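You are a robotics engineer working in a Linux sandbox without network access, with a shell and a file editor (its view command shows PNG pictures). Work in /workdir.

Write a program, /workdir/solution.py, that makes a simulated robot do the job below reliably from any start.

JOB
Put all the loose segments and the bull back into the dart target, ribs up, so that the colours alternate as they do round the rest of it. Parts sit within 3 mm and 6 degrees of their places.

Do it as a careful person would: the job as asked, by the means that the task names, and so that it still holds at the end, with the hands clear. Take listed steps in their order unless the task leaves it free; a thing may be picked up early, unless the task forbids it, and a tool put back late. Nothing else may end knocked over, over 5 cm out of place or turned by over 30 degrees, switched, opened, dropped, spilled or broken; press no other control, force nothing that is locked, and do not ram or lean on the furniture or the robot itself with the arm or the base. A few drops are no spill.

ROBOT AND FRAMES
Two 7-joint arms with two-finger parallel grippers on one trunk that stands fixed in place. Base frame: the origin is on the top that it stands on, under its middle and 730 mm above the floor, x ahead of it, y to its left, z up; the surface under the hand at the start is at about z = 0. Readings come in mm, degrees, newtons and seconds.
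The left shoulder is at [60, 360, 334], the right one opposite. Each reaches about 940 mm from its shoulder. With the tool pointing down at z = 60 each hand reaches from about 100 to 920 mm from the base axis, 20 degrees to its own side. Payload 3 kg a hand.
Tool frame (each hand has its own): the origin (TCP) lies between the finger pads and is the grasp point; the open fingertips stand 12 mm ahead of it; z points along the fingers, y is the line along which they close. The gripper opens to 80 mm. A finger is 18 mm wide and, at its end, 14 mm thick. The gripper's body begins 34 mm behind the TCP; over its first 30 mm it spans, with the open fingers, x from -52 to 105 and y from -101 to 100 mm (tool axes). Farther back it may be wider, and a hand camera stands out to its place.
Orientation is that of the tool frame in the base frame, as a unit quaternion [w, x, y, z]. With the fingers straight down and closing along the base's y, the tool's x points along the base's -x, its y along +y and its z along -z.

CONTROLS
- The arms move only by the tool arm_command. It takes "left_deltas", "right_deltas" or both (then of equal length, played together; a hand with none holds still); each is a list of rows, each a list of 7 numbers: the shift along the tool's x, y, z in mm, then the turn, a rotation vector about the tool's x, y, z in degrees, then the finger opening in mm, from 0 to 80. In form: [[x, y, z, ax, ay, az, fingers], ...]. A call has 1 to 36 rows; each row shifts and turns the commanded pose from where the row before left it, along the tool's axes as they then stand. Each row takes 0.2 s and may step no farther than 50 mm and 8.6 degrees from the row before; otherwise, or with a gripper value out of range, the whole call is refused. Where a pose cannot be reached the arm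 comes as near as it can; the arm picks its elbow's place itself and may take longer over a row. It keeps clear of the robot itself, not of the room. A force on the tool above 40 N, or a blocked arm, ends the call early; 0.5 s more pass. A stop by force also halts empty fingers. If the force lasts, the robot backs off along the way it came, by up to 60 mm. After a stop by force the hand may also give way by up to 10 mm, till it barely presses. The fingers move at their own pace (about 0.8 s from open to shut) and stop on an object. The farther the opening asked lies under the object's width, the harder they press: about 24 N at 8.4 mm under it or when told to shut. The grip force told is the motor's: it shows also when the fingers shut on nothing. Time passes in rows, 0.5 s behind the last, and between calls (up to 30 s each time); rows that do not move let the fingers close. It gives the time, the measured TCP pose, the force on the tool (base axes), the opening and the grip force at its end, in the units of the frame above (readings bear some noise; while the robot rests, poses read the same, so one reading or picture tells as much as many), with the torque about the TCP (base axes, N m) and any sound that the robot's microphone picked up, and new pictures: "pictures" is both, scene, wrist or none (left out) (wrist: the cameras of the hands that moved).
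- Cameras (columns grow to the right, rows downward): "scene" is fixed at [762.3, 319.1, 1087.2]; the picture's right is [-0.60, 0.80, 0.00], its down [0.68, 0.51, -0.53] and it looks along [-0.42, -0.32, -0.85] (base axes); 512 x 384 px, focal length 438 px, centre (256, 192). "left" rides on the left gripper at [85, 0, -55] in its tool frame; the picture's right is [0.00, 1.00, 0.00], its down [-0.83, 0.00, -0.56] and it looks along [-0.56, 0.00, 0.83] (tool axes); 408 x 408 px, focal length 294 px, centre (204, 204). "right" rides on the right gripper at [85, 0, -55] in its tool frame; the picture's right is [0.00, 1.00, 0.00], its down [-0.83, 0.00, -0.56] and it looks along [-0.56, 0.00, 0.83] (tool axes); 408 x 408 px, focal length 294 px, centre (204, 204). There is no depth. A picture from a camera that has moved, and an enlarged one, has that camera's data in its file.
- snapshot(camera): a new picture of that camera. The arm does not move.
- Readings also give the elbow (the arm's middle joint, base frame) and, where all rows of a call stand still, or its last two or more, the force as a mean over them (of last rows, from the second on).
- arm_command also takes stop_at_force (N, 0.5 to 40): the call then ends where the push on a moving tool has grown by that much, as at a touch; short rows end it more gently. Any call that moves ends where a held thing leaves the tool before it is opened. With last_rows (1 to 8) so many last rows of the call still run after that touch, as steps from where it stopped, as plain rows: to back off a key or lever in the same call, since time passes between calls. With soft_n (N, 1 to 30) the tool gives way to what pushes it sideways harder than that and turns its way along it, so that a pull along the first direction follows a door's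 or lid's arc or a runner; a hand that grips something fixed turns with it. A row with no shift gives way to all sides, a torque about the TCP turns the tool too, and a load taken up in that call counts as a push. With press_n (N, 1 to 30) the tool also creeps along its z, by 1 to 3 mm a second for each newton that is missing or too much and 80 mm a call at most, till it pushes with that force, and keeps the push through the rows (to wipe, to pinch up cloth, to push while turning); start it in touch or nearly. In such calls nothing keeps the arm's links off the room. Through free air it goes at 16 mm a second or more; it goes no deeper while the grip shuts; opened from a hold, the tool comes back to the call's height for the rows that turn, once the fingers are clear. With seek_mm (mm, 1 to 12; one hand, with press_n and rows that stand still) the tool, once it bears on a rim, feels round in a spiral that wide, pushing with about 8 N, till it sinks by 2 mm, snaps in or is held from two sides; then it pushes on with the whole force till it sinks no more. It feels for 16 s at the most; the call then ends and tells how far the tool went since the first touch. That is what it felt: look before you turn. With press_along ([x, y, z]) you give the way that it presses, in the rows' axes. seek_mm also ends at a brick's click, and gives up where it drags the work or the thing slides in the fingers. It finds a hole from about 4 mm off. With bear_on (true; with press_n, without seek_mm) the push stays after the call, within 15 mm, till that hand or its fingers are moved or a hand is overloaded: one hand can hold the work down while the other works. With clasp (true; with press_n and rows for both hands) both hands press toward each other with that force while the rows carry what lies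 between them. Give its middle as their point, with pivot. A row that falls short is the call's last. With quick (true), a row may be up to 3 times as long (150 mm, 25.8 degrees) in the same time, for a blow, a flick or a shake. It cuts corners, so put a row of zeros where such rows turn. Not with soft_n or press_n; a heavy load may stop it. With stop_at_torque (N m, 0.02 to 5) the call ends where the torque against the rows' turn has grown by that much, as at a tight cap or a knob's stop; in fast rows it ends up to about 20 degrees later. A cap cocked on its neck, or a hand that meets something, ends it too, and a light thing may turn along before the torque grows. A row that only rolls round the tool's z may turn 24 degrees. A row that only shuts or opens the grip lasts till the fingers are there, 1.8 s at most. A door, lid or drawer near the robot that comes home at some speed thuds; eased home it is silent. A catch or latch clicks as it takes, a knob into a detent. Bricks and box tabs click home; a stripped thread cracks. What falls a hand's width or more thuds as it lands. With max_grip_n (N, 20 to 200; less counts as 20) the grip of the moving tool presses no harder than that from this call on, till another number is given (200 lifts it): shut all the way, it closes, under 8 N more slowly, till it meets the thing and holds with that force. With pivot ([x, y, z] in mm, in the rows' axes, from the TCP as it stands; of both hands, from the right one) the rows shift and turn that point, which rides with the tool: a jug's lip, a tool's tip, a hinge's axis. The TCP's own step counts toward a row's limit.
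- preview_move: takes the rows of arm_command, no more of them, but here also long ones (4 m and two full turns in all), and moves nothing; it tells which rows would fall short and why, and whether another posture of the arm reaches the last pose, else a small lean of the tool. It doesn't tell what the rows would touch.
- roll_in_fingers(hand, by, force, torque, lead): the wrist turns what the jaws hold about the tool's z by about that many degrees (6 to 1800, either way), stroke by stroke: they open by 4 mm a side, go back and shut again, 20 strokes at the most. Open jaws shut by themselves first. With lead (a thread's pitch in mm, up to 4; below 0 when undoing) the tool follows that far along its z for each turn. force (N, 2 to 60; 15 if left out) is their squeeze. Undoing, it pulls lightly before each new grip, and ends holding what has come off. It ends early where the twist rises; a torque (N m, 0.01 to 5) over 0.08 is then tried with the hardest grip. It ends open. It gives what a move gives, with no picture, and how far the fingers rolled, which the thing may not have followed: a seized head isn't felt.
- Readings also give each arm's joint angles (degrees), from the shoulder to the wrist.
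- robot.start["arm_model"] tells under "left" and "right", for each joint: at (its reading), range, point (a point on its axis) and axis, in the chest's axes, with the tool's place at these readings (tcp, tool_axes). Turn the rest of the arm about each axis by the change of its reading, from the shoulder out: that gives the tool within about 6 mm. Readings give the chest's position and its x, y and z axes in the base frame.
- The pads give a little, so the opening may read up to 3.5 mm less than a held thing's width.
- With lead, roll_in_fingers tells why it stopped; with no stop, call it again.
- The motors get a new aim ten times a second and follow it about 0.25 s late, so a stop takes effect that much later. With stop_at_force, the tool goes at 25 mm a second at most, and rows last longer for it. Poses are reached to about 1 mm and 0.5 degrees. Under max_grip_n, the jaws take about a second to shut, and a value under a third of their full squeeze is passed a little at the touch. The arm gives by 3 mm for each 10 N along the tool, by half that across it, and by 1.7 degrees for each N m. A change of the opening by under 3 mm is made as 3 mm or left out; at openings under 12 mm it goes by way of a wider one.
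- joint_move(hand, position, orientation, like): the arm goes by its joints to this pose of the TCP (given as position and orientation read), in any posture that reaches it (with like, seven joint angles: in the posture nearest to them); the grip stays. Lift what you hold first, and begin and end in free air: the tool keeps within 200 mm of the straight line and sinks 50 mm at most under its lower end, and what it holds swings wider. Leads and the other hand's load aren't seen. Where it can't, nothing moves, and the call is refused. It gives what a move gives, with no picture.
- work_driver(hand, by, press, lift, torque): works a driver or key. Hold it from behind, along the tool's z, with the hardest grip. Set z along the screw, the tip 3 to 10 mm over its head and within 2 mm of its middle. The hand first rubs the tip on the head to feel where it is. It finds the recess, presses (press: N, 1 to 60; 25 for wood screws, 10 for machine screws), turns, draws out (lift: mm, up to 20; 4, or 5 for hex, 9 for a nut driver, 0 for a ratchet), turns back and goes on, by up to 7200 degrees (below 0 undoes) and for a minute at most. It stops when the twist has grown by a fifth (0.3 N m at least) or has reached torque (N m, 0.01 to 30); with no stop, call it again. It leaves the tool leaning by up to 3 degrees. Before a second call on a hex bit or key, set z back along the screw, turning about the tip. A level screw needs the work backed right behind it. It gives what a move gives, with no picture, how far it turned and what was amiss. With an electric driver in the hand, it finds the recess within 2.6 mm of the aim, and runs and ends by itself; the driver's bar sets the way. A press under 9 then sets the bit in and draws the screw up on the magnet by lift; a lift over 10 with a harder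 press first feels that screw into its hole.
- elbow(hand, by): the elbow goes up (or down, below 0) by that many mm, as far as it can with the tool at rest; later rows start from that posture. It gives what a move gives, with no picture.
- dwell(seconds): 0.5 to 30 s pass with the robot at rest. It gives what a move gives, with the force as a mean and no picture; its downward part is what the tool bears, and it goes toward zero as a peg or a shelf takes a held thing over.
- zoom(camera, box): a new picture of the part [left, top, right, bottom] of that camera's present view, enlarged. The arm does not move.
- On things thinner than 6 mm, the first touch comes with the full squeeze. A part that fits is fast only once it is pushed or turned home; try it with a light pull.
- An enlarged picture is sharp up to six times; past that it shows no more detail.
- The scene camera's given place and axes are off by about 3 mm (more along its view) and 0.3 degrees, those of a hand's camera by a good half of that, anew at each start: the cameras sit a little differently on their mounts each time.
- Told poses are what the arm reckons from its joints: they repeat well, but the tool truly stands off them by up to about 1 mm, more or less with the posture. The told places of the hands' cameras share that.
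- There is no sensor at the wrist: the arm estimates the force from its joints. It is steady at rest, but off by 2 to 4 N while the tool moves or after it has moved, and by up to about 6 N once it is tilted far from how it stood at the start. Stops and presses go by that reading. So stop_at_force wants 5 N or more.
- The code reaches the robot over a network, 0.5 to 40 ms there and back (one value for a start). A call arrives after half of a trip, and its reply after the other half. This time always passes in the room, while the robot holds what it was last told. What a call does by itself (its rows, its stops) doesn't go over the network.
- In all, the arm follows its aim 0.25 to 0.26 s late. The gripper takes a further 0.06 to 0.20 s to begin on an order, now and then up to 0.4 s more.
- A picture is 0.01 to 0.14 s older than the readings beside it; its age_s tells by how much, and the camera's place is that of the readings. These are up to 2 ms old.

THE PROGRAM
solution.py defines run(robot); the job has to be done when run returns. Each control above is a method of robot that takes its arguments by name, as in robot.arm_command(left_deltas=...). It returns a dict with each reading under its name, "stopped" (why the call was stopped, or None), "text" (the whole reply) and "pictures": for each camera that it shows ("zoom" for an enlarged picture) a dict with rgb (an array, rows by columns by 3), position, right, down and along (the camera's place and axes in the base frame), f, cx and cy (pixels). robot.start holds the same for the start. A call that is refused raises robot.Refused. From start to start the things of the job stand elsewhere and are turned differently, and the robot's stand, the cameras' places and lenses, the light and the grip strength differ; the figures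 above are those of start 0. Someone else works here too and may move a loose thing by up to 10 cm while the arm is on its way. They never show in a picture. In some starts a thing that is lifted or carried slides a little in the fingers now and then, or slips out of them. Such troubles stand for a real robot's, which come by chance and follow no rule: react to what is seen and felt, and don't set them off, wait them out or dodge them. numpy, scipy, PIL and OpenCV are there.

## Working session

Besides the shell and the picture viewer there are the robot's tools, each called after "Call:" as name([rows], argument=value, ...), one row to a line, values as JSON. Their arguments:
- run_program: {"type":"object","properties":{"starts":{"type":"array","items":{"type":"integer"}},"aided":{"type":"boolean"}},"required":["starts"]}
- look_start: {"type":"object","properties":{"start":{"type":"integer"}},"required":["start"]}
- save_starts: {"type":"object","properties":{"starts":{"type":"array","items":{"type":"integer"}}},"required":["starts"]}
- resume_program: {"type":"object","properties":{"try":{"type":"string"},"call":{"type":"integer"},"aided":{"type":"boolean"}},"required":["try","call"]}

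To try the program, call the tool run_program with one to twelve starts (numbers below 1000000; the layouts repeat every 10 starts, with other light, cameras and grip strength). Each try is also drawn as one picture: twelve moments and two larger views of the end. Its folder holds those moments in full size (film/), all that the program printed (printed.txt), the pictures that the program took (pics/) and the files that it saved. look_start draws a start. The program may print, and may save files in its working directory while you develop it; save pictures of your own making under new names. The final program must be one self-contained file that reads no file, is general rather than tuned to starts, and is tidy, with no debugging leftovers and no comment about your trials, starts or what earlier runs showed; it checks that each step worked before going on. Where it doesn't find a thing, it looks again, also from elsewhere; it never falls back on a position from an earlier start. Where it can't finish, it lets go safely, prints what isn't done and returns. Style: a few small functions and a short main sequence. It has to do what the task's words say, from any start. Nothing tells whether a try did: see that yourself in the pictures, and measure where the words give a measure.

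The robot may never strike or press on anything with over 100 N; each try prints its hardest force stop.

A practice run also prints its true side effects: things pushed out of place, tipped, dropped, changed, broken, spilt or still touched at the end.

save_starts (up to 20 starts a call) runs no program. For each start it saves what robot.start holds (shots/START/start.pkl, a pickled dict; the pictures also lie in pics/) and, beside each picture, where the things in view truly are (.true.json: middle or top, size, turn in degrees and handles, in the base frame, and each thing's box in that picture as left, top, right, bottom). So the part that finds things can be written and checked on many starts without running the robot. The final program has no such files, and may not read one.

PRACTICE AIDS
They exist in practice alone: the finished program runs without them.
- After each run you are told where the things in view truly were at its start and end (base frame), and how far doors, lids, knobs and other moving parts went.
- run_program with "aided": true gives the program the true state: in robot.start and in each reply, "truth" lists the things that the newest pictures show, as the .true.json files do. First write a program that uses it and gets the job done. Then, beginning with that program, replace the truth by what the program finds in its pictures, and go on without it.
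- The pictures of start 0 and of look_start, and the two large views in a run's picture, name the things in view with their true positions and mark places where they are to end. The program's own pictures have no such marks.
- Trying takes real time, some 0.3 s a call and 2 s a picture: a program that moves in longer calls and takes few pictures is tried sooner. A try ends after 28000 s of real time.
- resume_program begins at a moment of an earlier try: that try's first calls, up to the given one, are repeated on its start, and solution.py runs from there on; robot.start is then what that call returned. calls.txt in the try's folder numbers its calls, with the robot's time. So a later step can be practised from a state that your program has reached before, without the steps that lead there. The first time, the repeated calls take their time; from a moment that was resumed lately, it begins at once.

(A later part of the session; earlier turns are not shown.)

View /workdir/pics/m0.png

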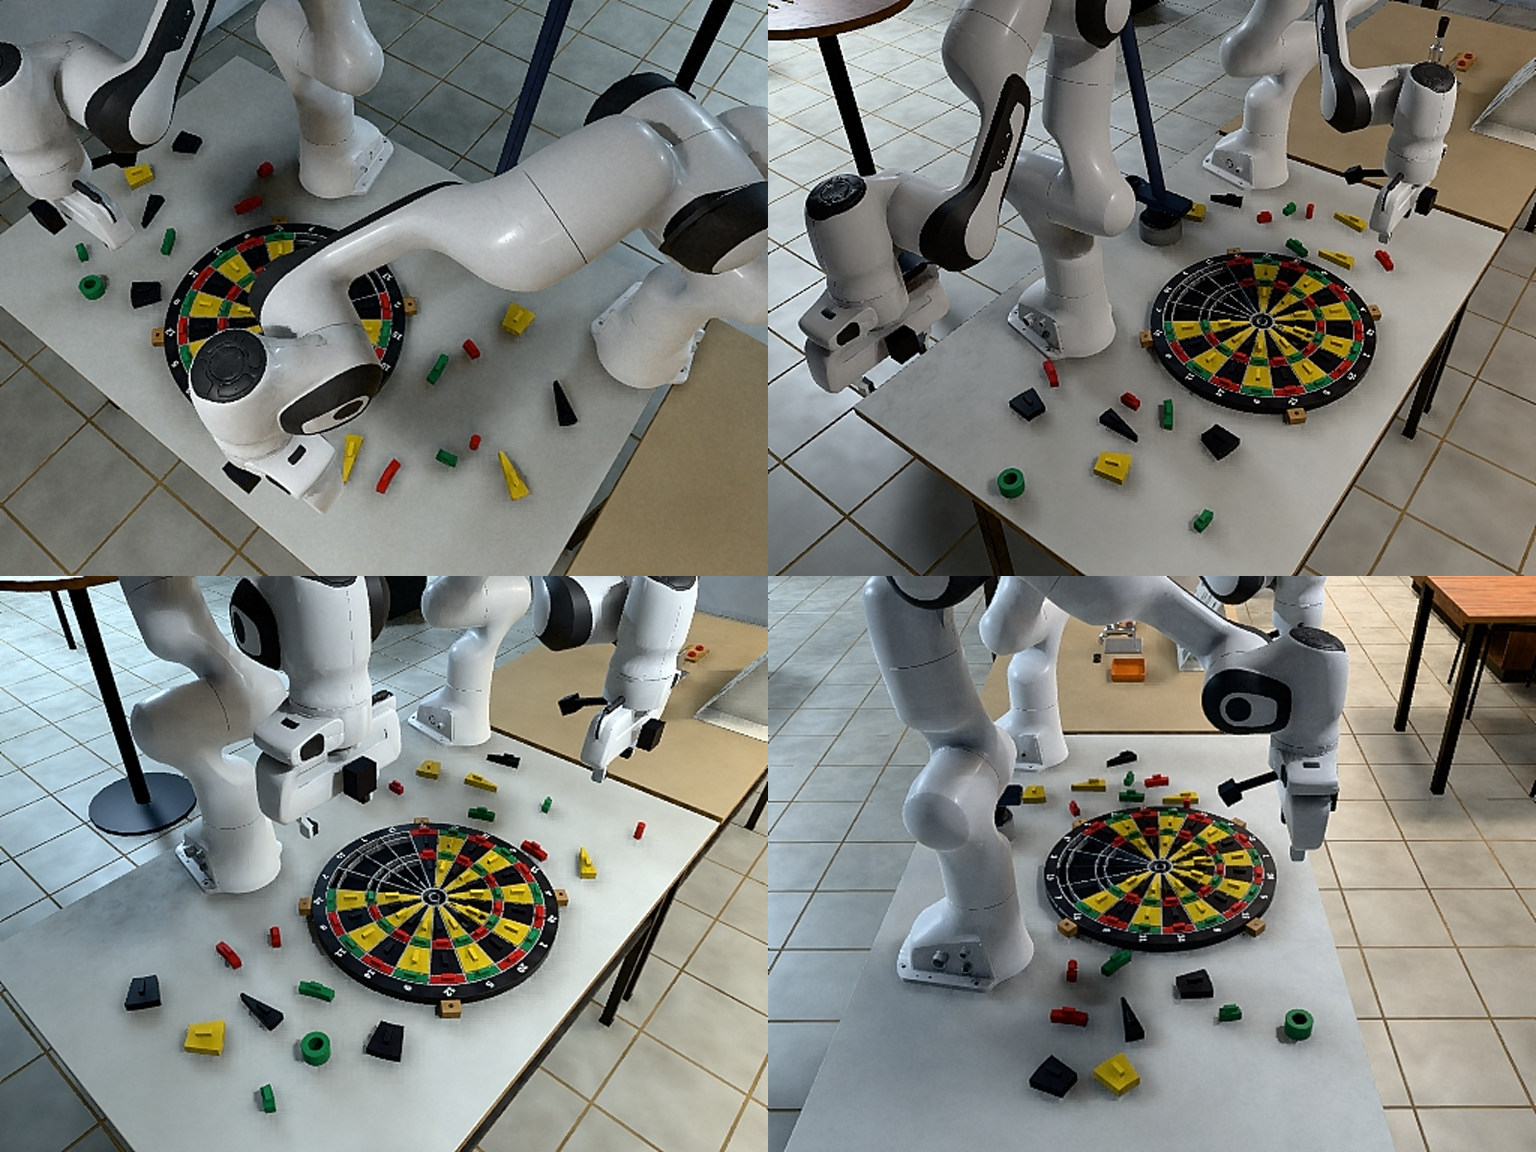

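View /workdir/pics/m1.png

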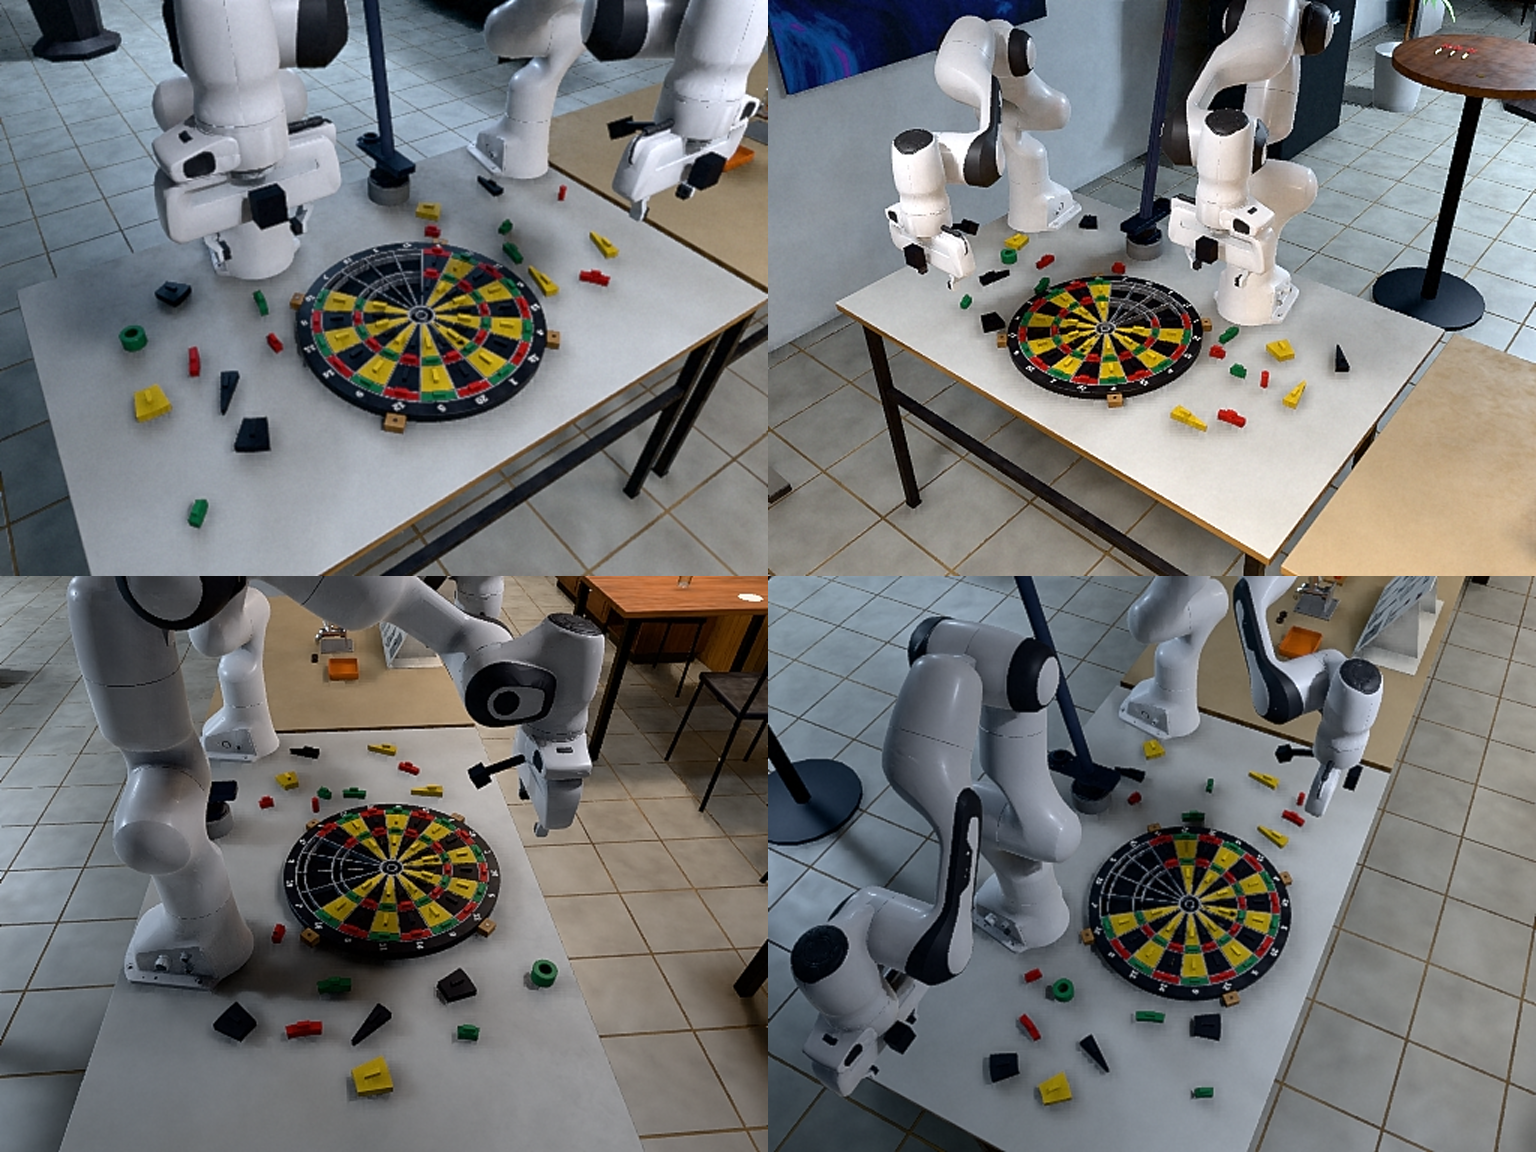

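View /workdir/pics/m2.png

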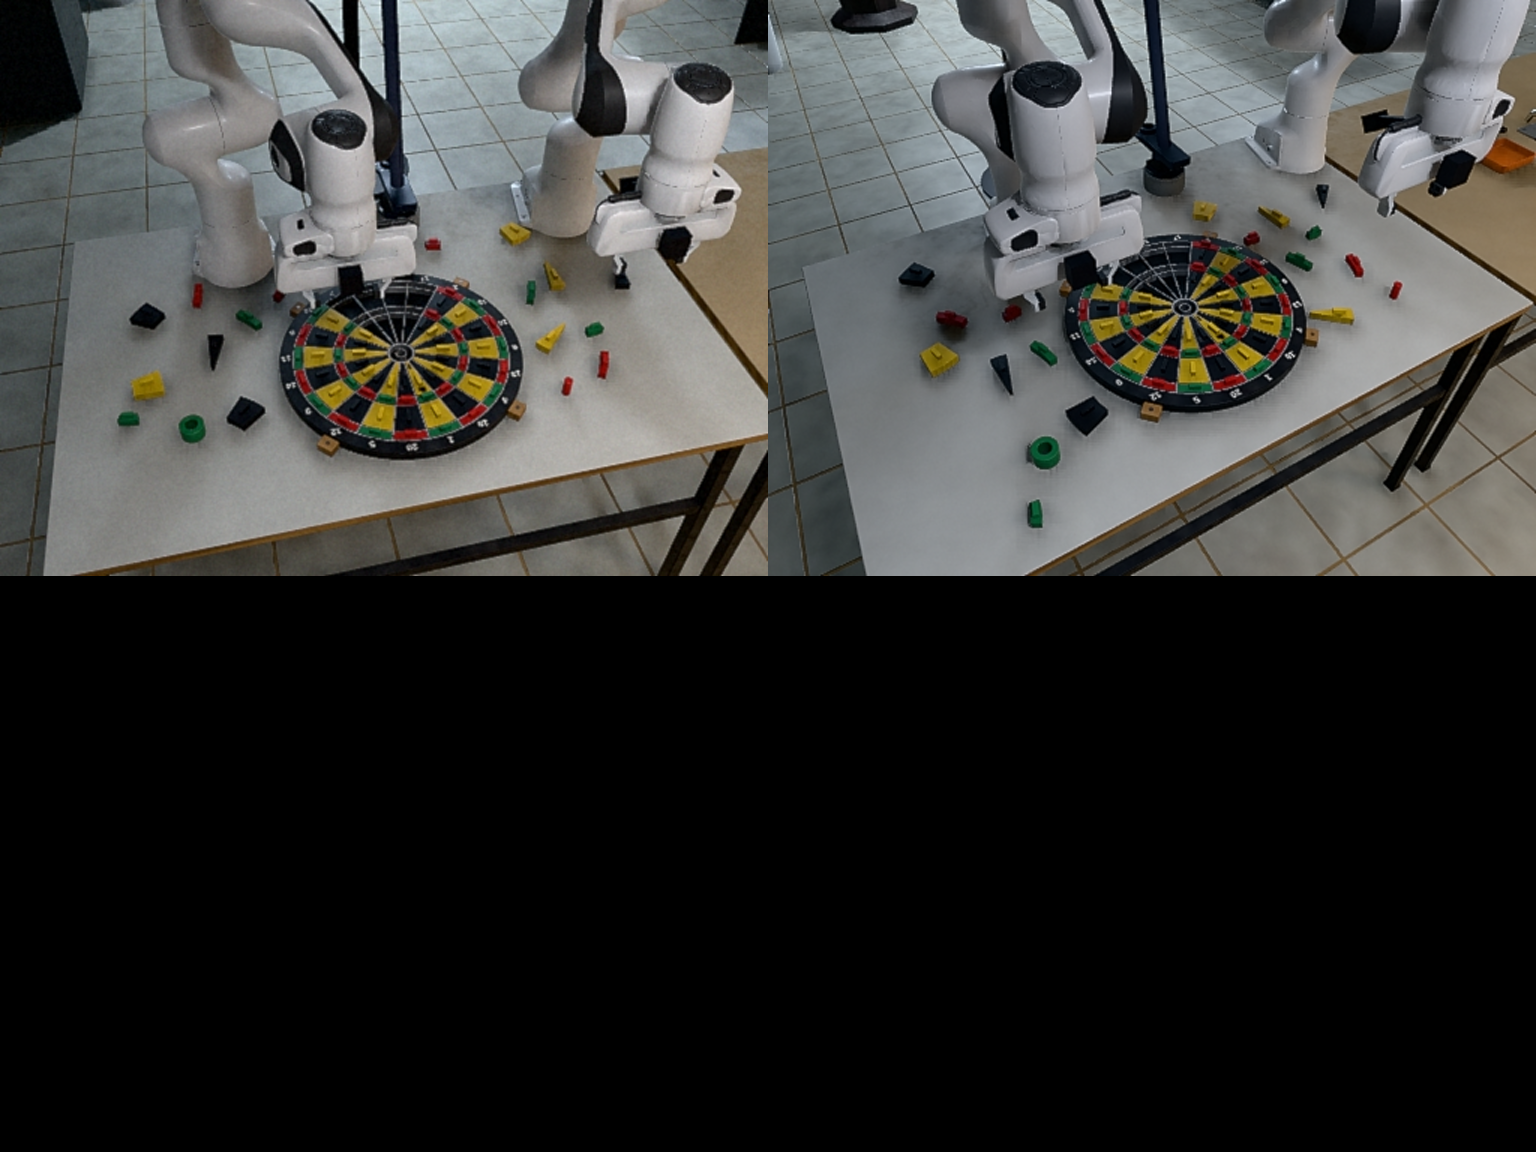

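```bash
cd /workdir; cat > lib0.py <<'E'
import numpy as np, pickle
from scipy.spatial.transform import Rotation as Rot
def quat2R(q): return Rot.from_quat([q[1],q[2],q[3],q[0]]).as_matrix()
DOWN=np.diag([-1.,1,-1])
def toolR(yaw,tilt=0):
    return Rot.from_euler('z',yaw,degrees=True).as_matrix()@DOWN@Rot.from_euler('y',tilt,degrees=True).as_matrix()
class Arm:
    def __init__(s,robot,hand):
        s.r=robot; s.h=hand; s.last=robot.start; s.open=80
    def pose(s): return np.array(s.last[s.h+'_position']),quat2R(s.last[s.h+'_orientation'])
    def rows(s,p,R,op,step=45,ang=8):
        p0,R0=s.pose()
        rv=Rot.from_matrix(R0.T@R).as_rotvec(degrees=True)
        n=int(max(1,np.ceil(np.linalg.norm(p-p0)/step),np.ceil(np.linalg.norm(rv)/ang)))
        rows=[];Rc=R0
        for i in range(n):
            rows.append([*map(float,Rc.T@(p-p0)/n),*map(float,rv/n),op]); Rc=Rc@Rot.from_rotvec(rv/n,degrees=True).as_matrix()
        return rows
    def go(s,p,R,op=None,step=45,**kw):
        if op is not None: s.open=op
        p=np.array(p,float)
        rows=s.rows(p,R,s.open,step)
        s.last=s.r.arm_command(**{s.h+'_deltas':rows},**kw)
        p1,R1=s.pose()
        print(s.h,'go',np.round(p,1),'err',np.round(p1-p,2),np.round(Rot.from_matrix(R.T@R1).as_rotvec(degrees=True),2),s.last['stopped'],'t',s.last['time'],s.last[s.h+'_force'],s.last[s.h+'_grip_width'],s.last[s.h+'_joint angles'])
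        return s.last
def cam_to_tcp(c,R): return np.array(c,float)-R@np.array([85,0,-55.])
E
cat lib0.py > solution.py; cat >> solution.py <<'E'
def run(robot):
    L=Arm(robot,'left');Rr=Arm(robot,'right')
    P={}
    R=toolR(0,34)
    L.go(cam_to_tcp([330,230,480],R),R)
    P['left_survey']=robot.snapshot(camera='left')
    print(P['left_survey']['text'])
    Rr.go(cam_to_tcp([330,-540,480],R),R)
    P['right_survey']=robot.snapshot(camera='right')
    Rr.go(cam_to_tcp([380,-190,400],R),R)
    P['board']=robot.snapshot(camera='right')
    P['boardz']=robot.zoom(camera='right',box=[102,102,306,306])
    print(P['boardz']['text'])
    P['boardz2']=robot.zoom(camera='right',box=[170,100,238,168])
    P['scene']=robot.snapshot(camera='scene')
    P['scenez']=robot.zoom(camera='scene',box=[100,140,300,290])
    pickle.dump(P,open('e1.pkl','wb'))
E
```

```text
(no output)
```

Call:
run_program(starts=[0], aided=true)

```text
start 0: the program ran to its end; ended at 7 s after 10 calls; force stops 0; side effects: none; picture: runs/003_start0/film.png
truly, at the start (base frame, mm): narrow segment middle [393.0, 293.0, 13.0], turned -33.0 degrees; short ring segment middle [527.0, -621.0, 13.0], turned 63.0 degrees; wide segment middle [138.0, 152.0, 13.0], turned 94.0 degrees; long ring segment middle [309.0, 91.0, 13.0], turned 7.0 degrees; narrow segment middle [373.0, -590.0, 13.0], turned 116.0 degrees; short ring segment middle [146.0, -476.0, 13.0], turned 172.0 degrees; wide segment middle [515.0, -446.0, 13.0], turned -132.0 degrees; long ring segment middle [239.0, -439.0, 13.0], turned -22.0 degrees; narrow segment middle [531.0, 67.0, 13.0], turned 116.0 degrees; short ring segment middle [433.0, 195.0, 13.0], turned -78.0 degrees; wide segment middle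 [320.0, -684.0, 13.0], turned -115.0 degrees; long ring segment middle [405.0, -503.0, 13.0], turned 34.0 degrees; narrow segment middle [232.0, 299.0, 13.0], turned -44.0 degrees; short ring segment middle [240.0, 117.0, 13.0], turned 70.0 degrees; wide segment middle [191.0, -670.0, 13.0], turned -159.0 degrees; long ring segment middle [516.0, 135.0, 13.0], turned -174.0 degrees
truly, at the end (base frame, mm): narrow segment middle [393.0, 293.0, 13.0], turned -33.0 degrees; short ring segment middle [527.0, -621.0, 13.0], turned 63.0 degrees; wide segment middle [138.0, 152.0, 13.0], turned 94.0 degrees; long ring segment middle [309.0, 91.0, 13.0], turned 7.0 degrees; wide segment middle [515.0, -446.0, 13.0], turned -132.0 degrees; long ring segment middle [239.0, -439.0, 13.0], turned -22.0 degrees; narrow segment middle [531.0, 67.0, 13.0], turned 116.0 degrees; short ring segment middle [433.0, 195.0, 13.0], turned -78.0 degrees; long ring segment middle [405.0, -503.0, 13.0], turned 34.0 degrees; narrow segment middle [232.0, 299.0, 13.0], turned -44.0 degrees; short ring segment middle [240.0, 117.0, 13.0], turned 70.0 degrees; long ring segment middle [516.0, 135.0, 13.0], turned -174.0 degrees; bull ring middle [569.0, -536.0, 13.0], turned 28.0 degrees; bull plug middle [386.0, 218.0, 18.0], turned 80.0 degrees
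left go [369.7 230.  386.9] err [-0.41  0.4   0.43] [ 0.25 -0.28 -0.04] None t 2.1 [-0.9, 1.1, 1.2] 80.0 [12.3, -18.2, 3.7, 128.1, 10.2, 102.6, 14.9]
taken
right go [ 369.7 -540.   386.9] err [-0.21  0.2  -0.17] [ 0.03 -0.39 -0.11] None t 3.9 [1.2, 0.0, -0.6] 80.0 [-12.1, -15.4, -9.4, 125.4, -14.0, 101.5, -19.5]
right go [ 419.7 -190.   306.9] err [-0.21  0.2  -0.47] [ 0.18  0.19 -0.19] None t 6.4 [0.4, -2.3, 0.0] 80.0 [6.3, -4.0, 13.2, 125.3, 11.4, 91.4, 15.9]
2.00 times; it has an f, cx and cy of its own
```

```bash
cd /workdir; ls -R runs/003_start0; cat runs/003_start0/calls.txt; python3 -c "
import pickle,glob
P=pickle.load(open(glob.glob('runs/003_start0/**/e1.pkl',recursive=True)[0],'rb'))
for k,v in P.items():
    print(k,list(v.keys()))
    for c,p in v['pictures'].items(): print(c,{a:(b if a!='rgb' else b.shape) for a,b in p.items()})
print(P['board']['truth'])
print(P['boardz']['truth'])
"
```

```text
runs/003_start0:
calls.txt
e1.pkl
film
film.png
pics
printed.txt
solution.py

runs/003_start0/film:
00_0s.png
01_0s.png
02_6s.png
03_6s.png
04_6s.png
05_6s.png
06_7s.png
07_7s.png
08_7s.png
09_7s.png
10_7s.png
11_7s.png

runs/003_start0/pics:
000_left.json
000_left.png
000_right.json
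000_right.png
000_scene.json
000_scene.png
002_left.json
002_left.png
004_right.json
004_right.png
007_right.json
007_right.png
008_zoom.json
008_zoom.png
009_zoom.json
009_zoom.png
010_scene.json
010_scene.png
011_zoom.json
011_zoom.png
1 2.1 s arm_command
2 2.2 s snapshot
3 3.9 s arm_command
4 3.9 s snapshot
5 6.4 s arm_command
6 6.4 s snapshot
7 6.5 s zoom
8 6.5 s zoom
9 6.5 s snapshot
10 6.6 s zoom
left_survey ['stopped', 'text', 'taken', 'truth', 'pictures']
left {'position': array([329.3, 230.6, 480.7]), 'right': array([-0.0029,  1.    , -0.0054]), 'down': array([1.    , 0.003 , 0.0086]), 'along': array([ 0.0086, -0.0054, -1.    ]), 'f': 293.8, 'cx': 204.0, 'cy': 204.0, 'age_s': 0.029, 'rgb': (408, 408, 3)}
right_survey ['stopped', 'text', 'taken', 'truth', 'pictures']
right {'position': array([ 330. , -540.2,  479.7]), 'right': array([-0.0028,  1.    , -0.0017]), 'down': array([1.    , 0.0028, 0.0098]), 'along': array([ 0.0098, -0.0017, -1.    ]), 'f': 293.8, 'cx': 204.0, 'cy': 204.0, 'age_s': 0.039, 'rgb': (408, 408, 3)}
board ['stopped', 'text', 'taken', 'truth', 'pictures']
right {'position': array([ 380.5, -190.1,  399.8]), 'right': array([-0.0054,  1.    , -0.0034]), 'down': array([ 1.0e+00,  5.4e-03, -5.0e-04]), 'along': array([-4.0e-04, -3.4e-03, -1.0e+00]), 'f': 293.8, 'cx': 204.0, 'cy': 204.0, 'age_s': 0.015, 'rgb': (408, 408, 3)}
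boardz ['stopped', 'text', '2.00 times; it has an f, cx and cy of its own', 'truth', 'pictures']
zoom {'position': array([ 380.5, -190.1,  399.9]), 'right': array([-0.0053,  1.    , -0.0032]), 'down': array([ 1.0e+00,  5.3e-03, -3.0e-04]), 'along': array([-3.0e-04, -3.2e-03, -1.0e+00]), 'f': 587.7, 'cx': 204.0, 'cy': 204.0, 'age_s': 0.045, 'rgb': (408, 408, 3)}
boardz2 ['stopped', 'text', '6.00 times; it has an f, cx and cy of its own', 'truth', 'pictures']
zoom {'position': array([ 380.5, -190.2,  399.9]), 'right': array([-0.0052,  1.    , -0.0031]), 'down': array([ 1.0e+00,  5.2e-03, -2.0e-04]), 'along': array([-2.0e-04, -3.1e-03, -1.0e+00]), 'f': 1763.0, 'cx': 204.0, 'cy': 624.0, 'age_s': 0.042, 'rgb': (408, 408, 3)}
scene ['stopped', 'text', 'taken', 'truth', 'pictures']
scene {'position': array([ 762.3,  319.1, 1087.2]), 'right': array([-0.6045,  0.7966,  0.    ]), 'down': array([ 0.6754,  0.5126, -0.5302]), 'along': array([-0.4223, -0.3205, -0.8479]), 'f': 437.7, 'cx': 256.0, 'cy': 192.0, 'age_s': 0.101, 'rgb': (384, 512, 3)}
scenez ['stopped', 'text', '2.56 times; it has an f, cx and cy of its own', 'truth', 'pictures']
zoom {'position': array([ 762.3,  319.1, 1087.2]), 'right': array([-0.6045,  0.7966,  0.    ]), 'down': array([ 0.6754,  0.5126, -0.5302]), 'along': array([-0.4223, -0.3205, -0.8479]), 'f': 1120.5, 'cx': 399.4, 'cy': 133.1, 'age_s': 0.064, 'rgb': (384, 512, 3)}
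[{'name': 'narrow segment', 'centre': [393.0, 293.0, 13.0], 'size': [30.0, 79.0, 26.0], 'yaw': -33.0, 'tilt': 0, 'foot_top_z': [0.0, 26.0]}, {'name': 'short ring segment', 'centre': [527.0, -621.0, 13.0], 'size': [35.0, 16.0, 26.0], 'yaw': 63.0, 'tilt': 0, 'foot_top_z': [0.0, 26.0]}, {'name': 'wide segment', 'centre': [138.0, 152.0, 13.0], 'size': [53.0, 53.0, 26.0], 'yaw': 94.0, 'tilt': 0, 'foot_top_z': [0.0, 26.0]}, {'name': 'long ring segment', 'centre': [309.0, 91.0, 13.0], 'size': [58.0, 17.0, 26.0], 'yaw': 7.0, 'tilt': 0, 'foot_top_z': [0.0, 26.0]}, {'name': 'narrow segment', 'centre': [373.0, -590.0, 13.0], 'size': [30.0, 79.0, 26.0], 'yaw': 116.0, 'tilt': 0, 'foot_top_z': [0.0, 26.0]}, {'name': 'short ring segment', 'centre': [146.0, -476.0, 13.0], 'size': [35.0, 16.0, 26.0], 'yaw': 172.0, 'tilt': 0, 'foot_top_z': [0.0, 26.0]}, {'name': 'wide segment', 'centre': [515.0, -446.0, 13.0], 'size': [53.0, 53.0, 26.0], 'yaw': -132.0, 'tilt': 0, 'foot_top_z': [0.0, 26.0]}, {'name': 'long ring segment', 'centre': [239.0, -439.0, 13.0], 'size': [58.0, 17.0, 26.0], 'yaw': -22.0, 'tilt': 0, 'foot_top_z': [0.0, 26.0]}, {'name': 'narrow segment', 'centre': [531.0, 67.0, 13.0], 'size': [30.0, 79.0, 26.0], 'yaw': 116.0, 'tilt': 0, 'foot_top_z': [0.0, 26.0]}, {'name': 'short ring segment', 'centre': [433.0, 195.0, 13.0], 'size': [35.0, 16.0, 26.0], 'yaw': -78.0, 'tilt': 0, 'foot_top_z': [0.0, 26.0]}, {'name': 'wide segment', 'centre': [320.0, -684.0, 13.0], 'size': [53.0, 53.0, 26.0], 'yaw': -115.0, 'tilt': 0, 'foot_top_z': [0.0, 26.0]}, {'name': 'long ring segment', 'centre': [405.0, -503.0, 13.0], 'size': [58.0, 17.0, 26.0], 'yaw': 34.0, 'tilt': 0, 'foot_top_z': [0.0, 26.0]}, {'name': 'narrow segment', 'centre': [232.0, 299.0, 13.0], 'size': [30.0, 79.0, 26.0], 'yaw': -44.0, 'tilt':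 0, 'foot_top_z': [0.0, 26.0]}, {'name': 'short ring segment', 'centre': [240.0, 117.0, 13.0], 'size': [35.0, 16.0, 26.0], 'yaw': 70.0, 'tilt': 0, 'foot_top_z': [0.0, 26.0]}, {'name': 'wide segment', 'centre': [191.0, -670.0, 13.0], 'size': [53.0, 53.0, 26.0], 'yaw': -159.0, 'tilt': 0, 'foot_top_z': [0.0, 26.0]}, {'name': 'long ring segment', 'centre': [516.0, 135.0, 13.0], 'size': [58.0, 17.0, 26.0], 'yaw': -174.0, 'tilt': 0, 'foot_top_z': [0.0, 26.0]}]
[{'name': 'narrow segment', 'centre': [393.0, 293.0, 13.0], 'size': [30.0, 79.0, 26.0], 'yaw': -33.0, 'tilt': 0, 'foot_top_z': [0.0, 26.0]}, {'name': 'short ring segment', 'centre': [527.0, -621.0, 13.0], 'size': [35.0, 16.0, 26.0], 'yaw': 63.0, 'tilt': 0, 'foot_top_z': [0.0, 26.0]}, {'name': 'wide segment', 'centre': [138.0, 152.0, 13.0], 'size': [53.0, 53.0, 26.0], 'yaw': 94.0, 'tilt': 0, 'foot_top_z': [0.0, 26.0]}, {'name': 'long ring segment', 'centre': [309.0, 91.0, 13.0], 'size': [58.0, 17.0, 26.0], 'yaw': 7.0, 'tilt': 0, 'foot_top_z': [0.0, 26.0]}, {'name': 'narrow segment', 'centre': [373.0, -590.0, 13.0], 'size': [30.0, 79.0, 26.0], 'yaw': 116.0, 'tilt': 0, 'foot_top_z': [0.0, 26.0]}, {'name': 'short ring segment', 'centre': [146.0, -476.0, 13.0], 'size': [35.0, 16.0, 26.0], 'yaw': 172.0, 'tilt': 0, 'foot_top_z': [0.0, 26.0]}, {'name': 'wide segment', 'centre': [515.0, -446.0, 13.0], 'size': [53.0, 53.0, 26.0], 'yaw': -132.0, 'tilt': 0, 'foot_top_z': [0.0, 26.0]}, {'name': 'long ring segment', 'centre': [239.0, -439.0, 13.0], 'size': [58.0, 17.0, 26.0], 'yaw': -22.0, 'tilt': 0, 'foot_top_z': [0.0, 26.0]}, {'name': 'narrow segment', 'centre': [531.0, 67.0, 13.0], 'size': [30.0, 79.0, 26.0], 'yaw': 116.0, 'tilt': 0, 'foot_top_z': [0.0, 26.0]}, {'name': 'short ring segment', 'centre': [433.0, 195.0, 13.0], 'size':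 [35.0, 16.0, 26.0], 'yaw': -78.0, 'tilt': 0, 'foot_top_z': [0.0, 26.0]}, {'name': 'wide segment', 'centre': [320.0, -684.0, 13.0], 'size': [53.0, 53.0, 26.0], 'yaw': -115.0, 'tilt': 0, 'foot_top_z': [0.0, 26.0]}, {'name': 'long ring segment', 'centre': [405.0, -503.0, 13.0], 'size': [58.0, 17.0, 26.0], 'yaw': 34.0, 'tilt': 0, 'foot_top_z': [0.0, 26.0]}, {'name': 'narrow segment', 'centre': [232.0, 299.0, 13.0], 'size': [30.0, 79.0, 26.0], 'yaw': -44.0, 'tilt': 0, 'foot_top_z': [0.0, 26.0]}, {'name': 'short ring segment', 'centre': [240.0, 117.0, 13.0], 'size': [35.0, 16.0, 26.0], 'yaw': 70.0, 'tilt': 0, 'foot_top_z': [0.0, 26.0]}, {'name': 'wide segment', 'centre': [191.0, -670.0, 13.0], 'size': [53.0, 53.0, 26.0], 'yaw': -159.0, 'tilt': 0, 'foot_top_z': [0.0, 26.0]}, {'name': 'long ring segment', 'centre': [516.0, 135.0, 13.0], 'size': [58.0, 17.0, 26.0], 'yaw': -174.0, 'tilt': 0, 'foot_top_z': [0.0, 26.0]}]
```

View /workdir/runs/003_start0/film.png

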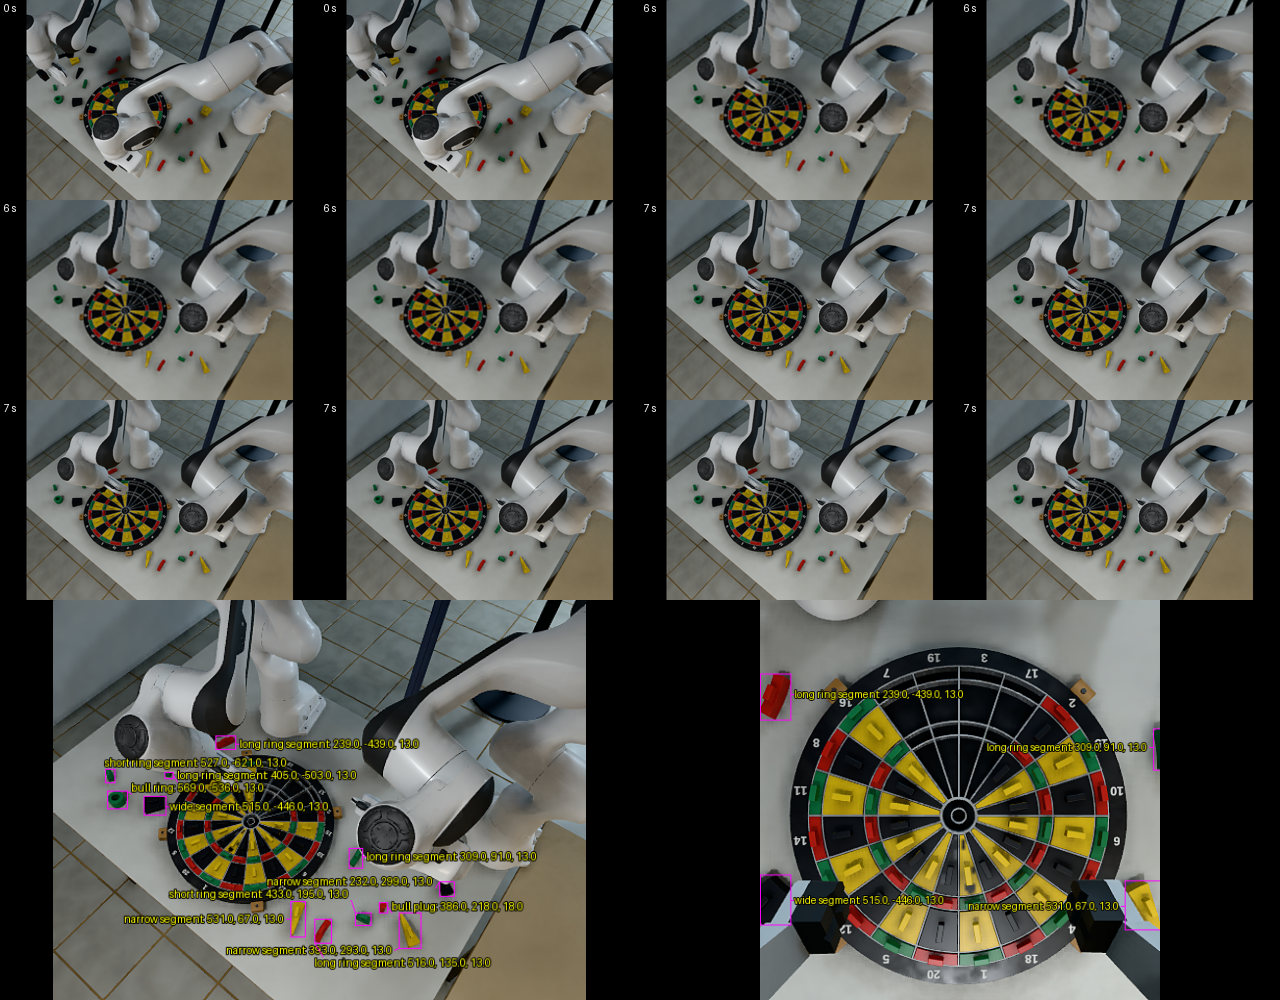

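```bash
cd /workdir; cat > mont.py <<'E'
import sys,cv2,numpy as np
# mont.py out cols size files...
out,cols,size=sys.argv[1],int(sys.argv[2]),int(sys.argv[3])
ims=[]
for f in sys.argv[4:]:
    im=cv2.imread(f); s=size/max(im.shape[:2]); im=cv2.resize(im,None,fx=s,fy=s,interpolation=cv2.INTER_CUBIC if s>1 else cv2.INTER_AREA)
    c=np.zeros((size,size,3),np.uint8); c[:im.shape[0],:im.shape[1]]=im[:size,:size]
    cv2.putText(c,f.split('/')[-1][:-4],(3,12),0,0.4,(255,0,255),1); ims.append(c)
while len(ims)%cols: ims.append(np.zeros_like(ims[0]))
cv2.imwrite(out,np.vstack([np.hstack(ims[i:i+cols]) for i in range(0,len(ims),cols)]))
E
d=runs/003_start0/pics; python3 mont.py pics/a.png 2 750 $d/002_left.png $d/004_right.png $d/008_zoom.png $d/009_zoom.png
```

```text
(no output)
```

View /workdir/pics/a.png

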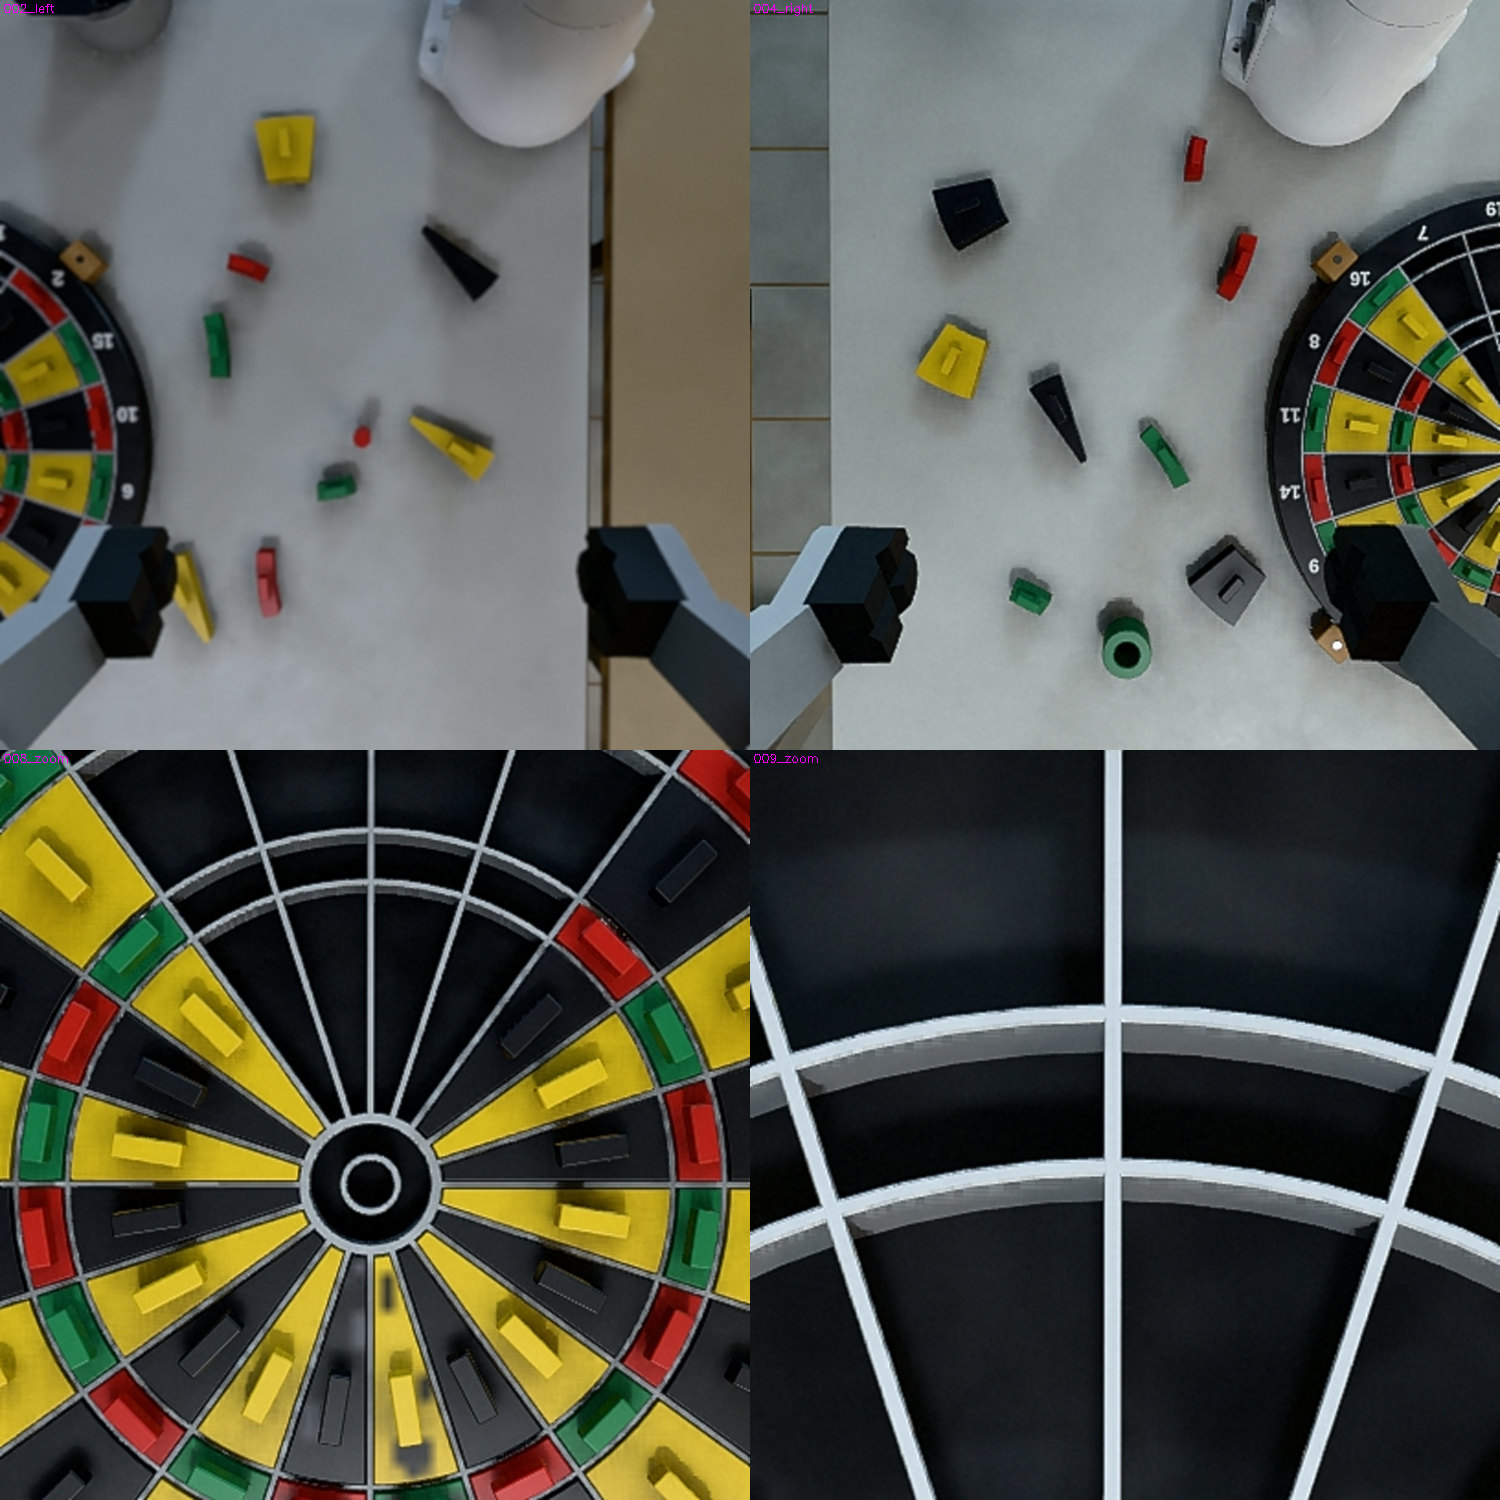

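```bash
cd /workdir; cat >> lib0.py <<'E'
def proj(pic,X):
    d=np.asarray(X,float)-pic['position']
    z=d@pic['along']
    return np.stack([pic['cx']+pic['f']*(d@pic['right'])/z,pic['cy']+pic['f']*(d@pic['down'])/z],-1)
def lookat(arm,X,yaw,tilt,dist,half,P,name):
    R=toolR(yaw,tilt)
    al=R@np.array([-0.5592,0,0.829])
    arm.go(cam_to_tcp(np.array(X)-al*dist,R),R)
    arm.last=arm.r.dwell(seconds=0.5)
    h=max(34,294*half/dist)
    z=arm.r.zoom(camera=arm.h,box=[204-h,204-h,204+h,204+h])
    P[name]=z['pictures']['zoom']
E
cat lib0.py > solution.py; cat >> solution.py <<'E'
def run(robot):
    L=Arm(robot,'left');Rr=Arm(robot,'right')
    P={}
    R=toolR(0,34)
    L.go(cam_to_tcp([330,230,400],R),R)
    for nm,X,half in [('narrow',[393,293,13],50),('long',[309,91,13],38),('short',[433,195,13],28),('plug',[386,218,18],28)]:
        for k,(yaw,tilt) in enumerate([(0,34),(-50,0),(40,0),(0,-10)]):
            lookat(L,X,yaw,tilt,220,half,P,f'{nm}{k}')
    L.go([400,300,300],toolR(0))
    Rr.go([450,-550,300],toolR(0))
    for nm,X,half in [('wide',[320,-684,13],42),('ring',[569,-536,13],32)]:
        for k,(yaw,tilt) in enumerate([(0,34),(-50,0),(40,0),(0,-10)]):
            lookat(Rr,X,yaw,tilt,220,half,P,f'{nm}{k}')
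    Rr.go([450,-350,300],toolR(0))
    for nm,X,half in [('bull',[394,-191,25],40),('treble',[285,-191,25],45),('double',[225,-191,25],50),('filled',[394,-300,25],50),('filledd',[394,-360,25],50)]:
        for k,(yaw,tilt) in enumerate([(0,34),(70,0),(20,0)]):
            lookat(Rr,X,yaw,tilt,230,half,P,f'{nm}{k}')
    pickle.dump(P,open('e2.pkl','wb'))
E
```

```text
(no output)
```

Call:
run_program(starts=[0], aided=true)

```text
start 0: the program ran to its end; ended at 126 s after 121 calls; force stops 0; side effects: none; picture: runs/004_start0/film.png
truly, at the start (base frame, mm): narrow segment middle [393.0, 293.0, 13.0], turned -33.0 degrees; short ring segment middle [527.0, -621.0, 13.0], turned 63.0 degrees; wide segment middle [138.0, 152.0, 13.0], turned 94.0 degrees; long ring segment middle [309.0, 91.0, 13.0], turned 7.0 degrees; narrow segment middle [373.0, -590.0, 13.0], turned 116.0 degrees; short ring segment middle [146.0, -476.0, 13.0], turned 172.0 degrees; wide segment middle [515.0, -446.0, 13.0], turned -132.0 degrees; long ring segment middle [239.0, -439.0, 13.0], turned -22.0 degrees; narrow segment middle [531.0, 67.0, 13.0], turned 116.0 degrees; short ring segment middle [433.0, 195.0, 13.0], turned -78.0 degrees; wide segment middle [320.0, -684.0, 13.0], turned -115.0 degrees; long ring segment middle [405.0, -503.0, 13.0], turned 34.0 degrees; narrow segment middle [232.0, 299.0, 13.0], turned -44.0 degrees; short ring segment middle [240.0, 117.0, 13.0], turned 70.0 degrees; wide segment middle [191.0, -670.0, 13.0], turned -159.0 degrees; long ring segment middle [516.0, 135.0, 13.0], turned -174.0 degrees
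truly, at the end (base frame, mm): narrow segment middle [393.0, 293.0, 13.0], turned -33.0 degrees; short ring segment middle [527.0, -621.0, 13.0], turned 63.0 degrees; wide segment middle [138.0, 152.0, 13.0], turned 94.0 degrees; long ring segment middle [309.0, 91.0, 13.0], turned 7.0 degrees; narrow segment middle [373.0, -590.0, 13.0], turned 116.0 degrees; wide segment middle [515.0, -446.0, 13.0], turned -132.0 degrees; narrow segment middle [531.0, 67.0, 13.0], turned 116.0 degrees; short ring segment middle [433.0, 195.0, 13.0], turned -78.0 degrees; wide segment middle [320.0, -684.0, 13.0], turned -115.0 degrees; long ring segment middle [405.0, -503.0, 13.0], turned 34.0 degrees; short ring segment middle [240.0, 117.0, 13.0], turned 70.0 degrees; long ring segment middle [516.0, 135.0, 13.0], turned -174.0 degrees; bull ring middle [569.0, -536.0, 13.0], turned 28.0 degrees; bull plug middle [386.0, 218.0, 18.0], turned 80.0 degrees
  0.1 -0.9] [ 0.23 -0.23  0.23] None t 84.5 [1.5, -1.3, -0.2] 80.0 [-1.7, -25.5, 3.2, 149.9, 1.4, 55.3, 0.6]
right go [ 433.7 -191.   161.9] err [-0.41  1.1   0.83] [ 0.03  0.33 -0.11] None t 86.1 [0.8, -2.2, -0.6] 80.0 [6.9, 10.9, 12.9, 130.5, 9.4, 71.5, 14.7]
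right go [ 379.1 -232.   160.7] err [-0.28  0.39 -0.47] [-0.03 -0.16 -0.05] None t 89.7 [0.9, -0.3, 0.4] 80.0 [12.8, -15.8, 10.5, 166.0, 6.2, 29.6, -52.5]
right go [ 353.  -205.9  160.7] err [-0.31 -0.38 -0.27] [ 0.17 -0.32 -0.04] None t 92.7 [0.5, -0.2, 0.2] 80.0 [9.0, -19.3, 22.5, 168.2, 14.0, 30.2, -1.8]
right go [ 324.7 -191.   161.9] err [ 0.49 -0.2   0.83] [-0.22  0.19 -0.07] None t 95.3 [1.4, -1.6, -0.8] 80.0 [5.0, -4.1, 20.2, 150.0, 16.6, 66.5, 13.7]
right go [ 270.1 -232.   160.7] err [ 3.52  1.79 -0.47] [-0.8   1.54  2.27] None t 99.8 [0.6, -0.2, -1.0] 80.0 [-25.5, -98.2, 82.6, 173.6, 82.0, 99.9, -87.0]
right go [ 244.  -205.9  160.7] err [ 25.39 -19.08   0.93] [ -0.21   1.86 -39.33] None t 101.8 [2.1, -1.5, 0.5] 80.0 [-24.3, -98.6, 82.2, 173.6, 81.9, 100.6, -77.5]
right go [ 264.7 -191.   161.9] err [  3.99 -24.2   -0.47] [ 12.67 -20.77 -41.03] None t 104.0 [0.7, -1.1, 0.1] 80.0 [-31.4, -86.5, 79.5, 166.7, 71.6, 97.6, -61.8]
right go [ 210.1 -232.   160.7] err [33.62 10.29  0.63] [-3.72  5.12 15.11] None t 106.0 [0.5, -0.6, -0.3] 80.0 [-20.5, -98.7, 81.0, 173.9, 77.8, 104.3, -70.1]
right go [ 184.  -205.9  160.7] err [ 59.09 -14.88   0.43] [ -1.36   6.38 -34.17] None t 107.8 [0.0, -0.2, -0.4] 80.0 [-20.6, -98.6, 81.0, 173.8, 77.8, 104.5, -69.5]
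right go [ 433.7 -300.   161.9] err [-164.81   68.3    -0.57] [ 13.77 -21.34 -45.03] None t 109.8 [0.0, -0.5, -1.1] 80.0 [-32.0, -90.3, 80.0, 168.7, 72.8, 99.7, -68.6]
right go [ 379.1 -341.   160.7] err [-0.18 -1.01  0.13] [-0.13  0.19  0.11] None t 112.9 [0.5, 1.0, 1.0] 80.0 [-59.6, -55.1, 76.3, 164.3, 66.4, 60.2, -111.6]
right go [ 353.  -314.9  160.7] err [ 0.09  0.22 -0.27] [-0.07 -0.25 -0.04] None t 116.0 [0.6, -0.7, 1.0] 80.0 [-49.6, -59.9, 74.7, 168.3, 69.1, 63.5, -57.2]
right go [ 433.7 -360.   161.9] err [-0.31  0.7  -0.07] [-0.08  0.55 -0.14] None t 118.6 [0.9, -1.5, -0.5] 80.0 [-98.8, -52.7, 95.6, 132.4, 41.0, 89.1, -36.9]
right go [ 379.1 -401.   160.7] err [ 0.72 -0.81 -0.17] [ 0.29 -0.22 -0.05] None t 122.2 [0.9, -0.2, -0.8] 80.0 [-62.4, -38.3, 67.1, 165.9, 53.7, 45.2, -114.5]
right go [ 353.  -374.9  160.7] err [-0.31 -0.18  0.13] [ 0.25 -0.07 -0.15] None t 125.2 [1.4, -0.8, -0.4] 80.0 [-57.0, -52.2, 70.3, 169.6, 63.4, 56.0, -65.3]
```

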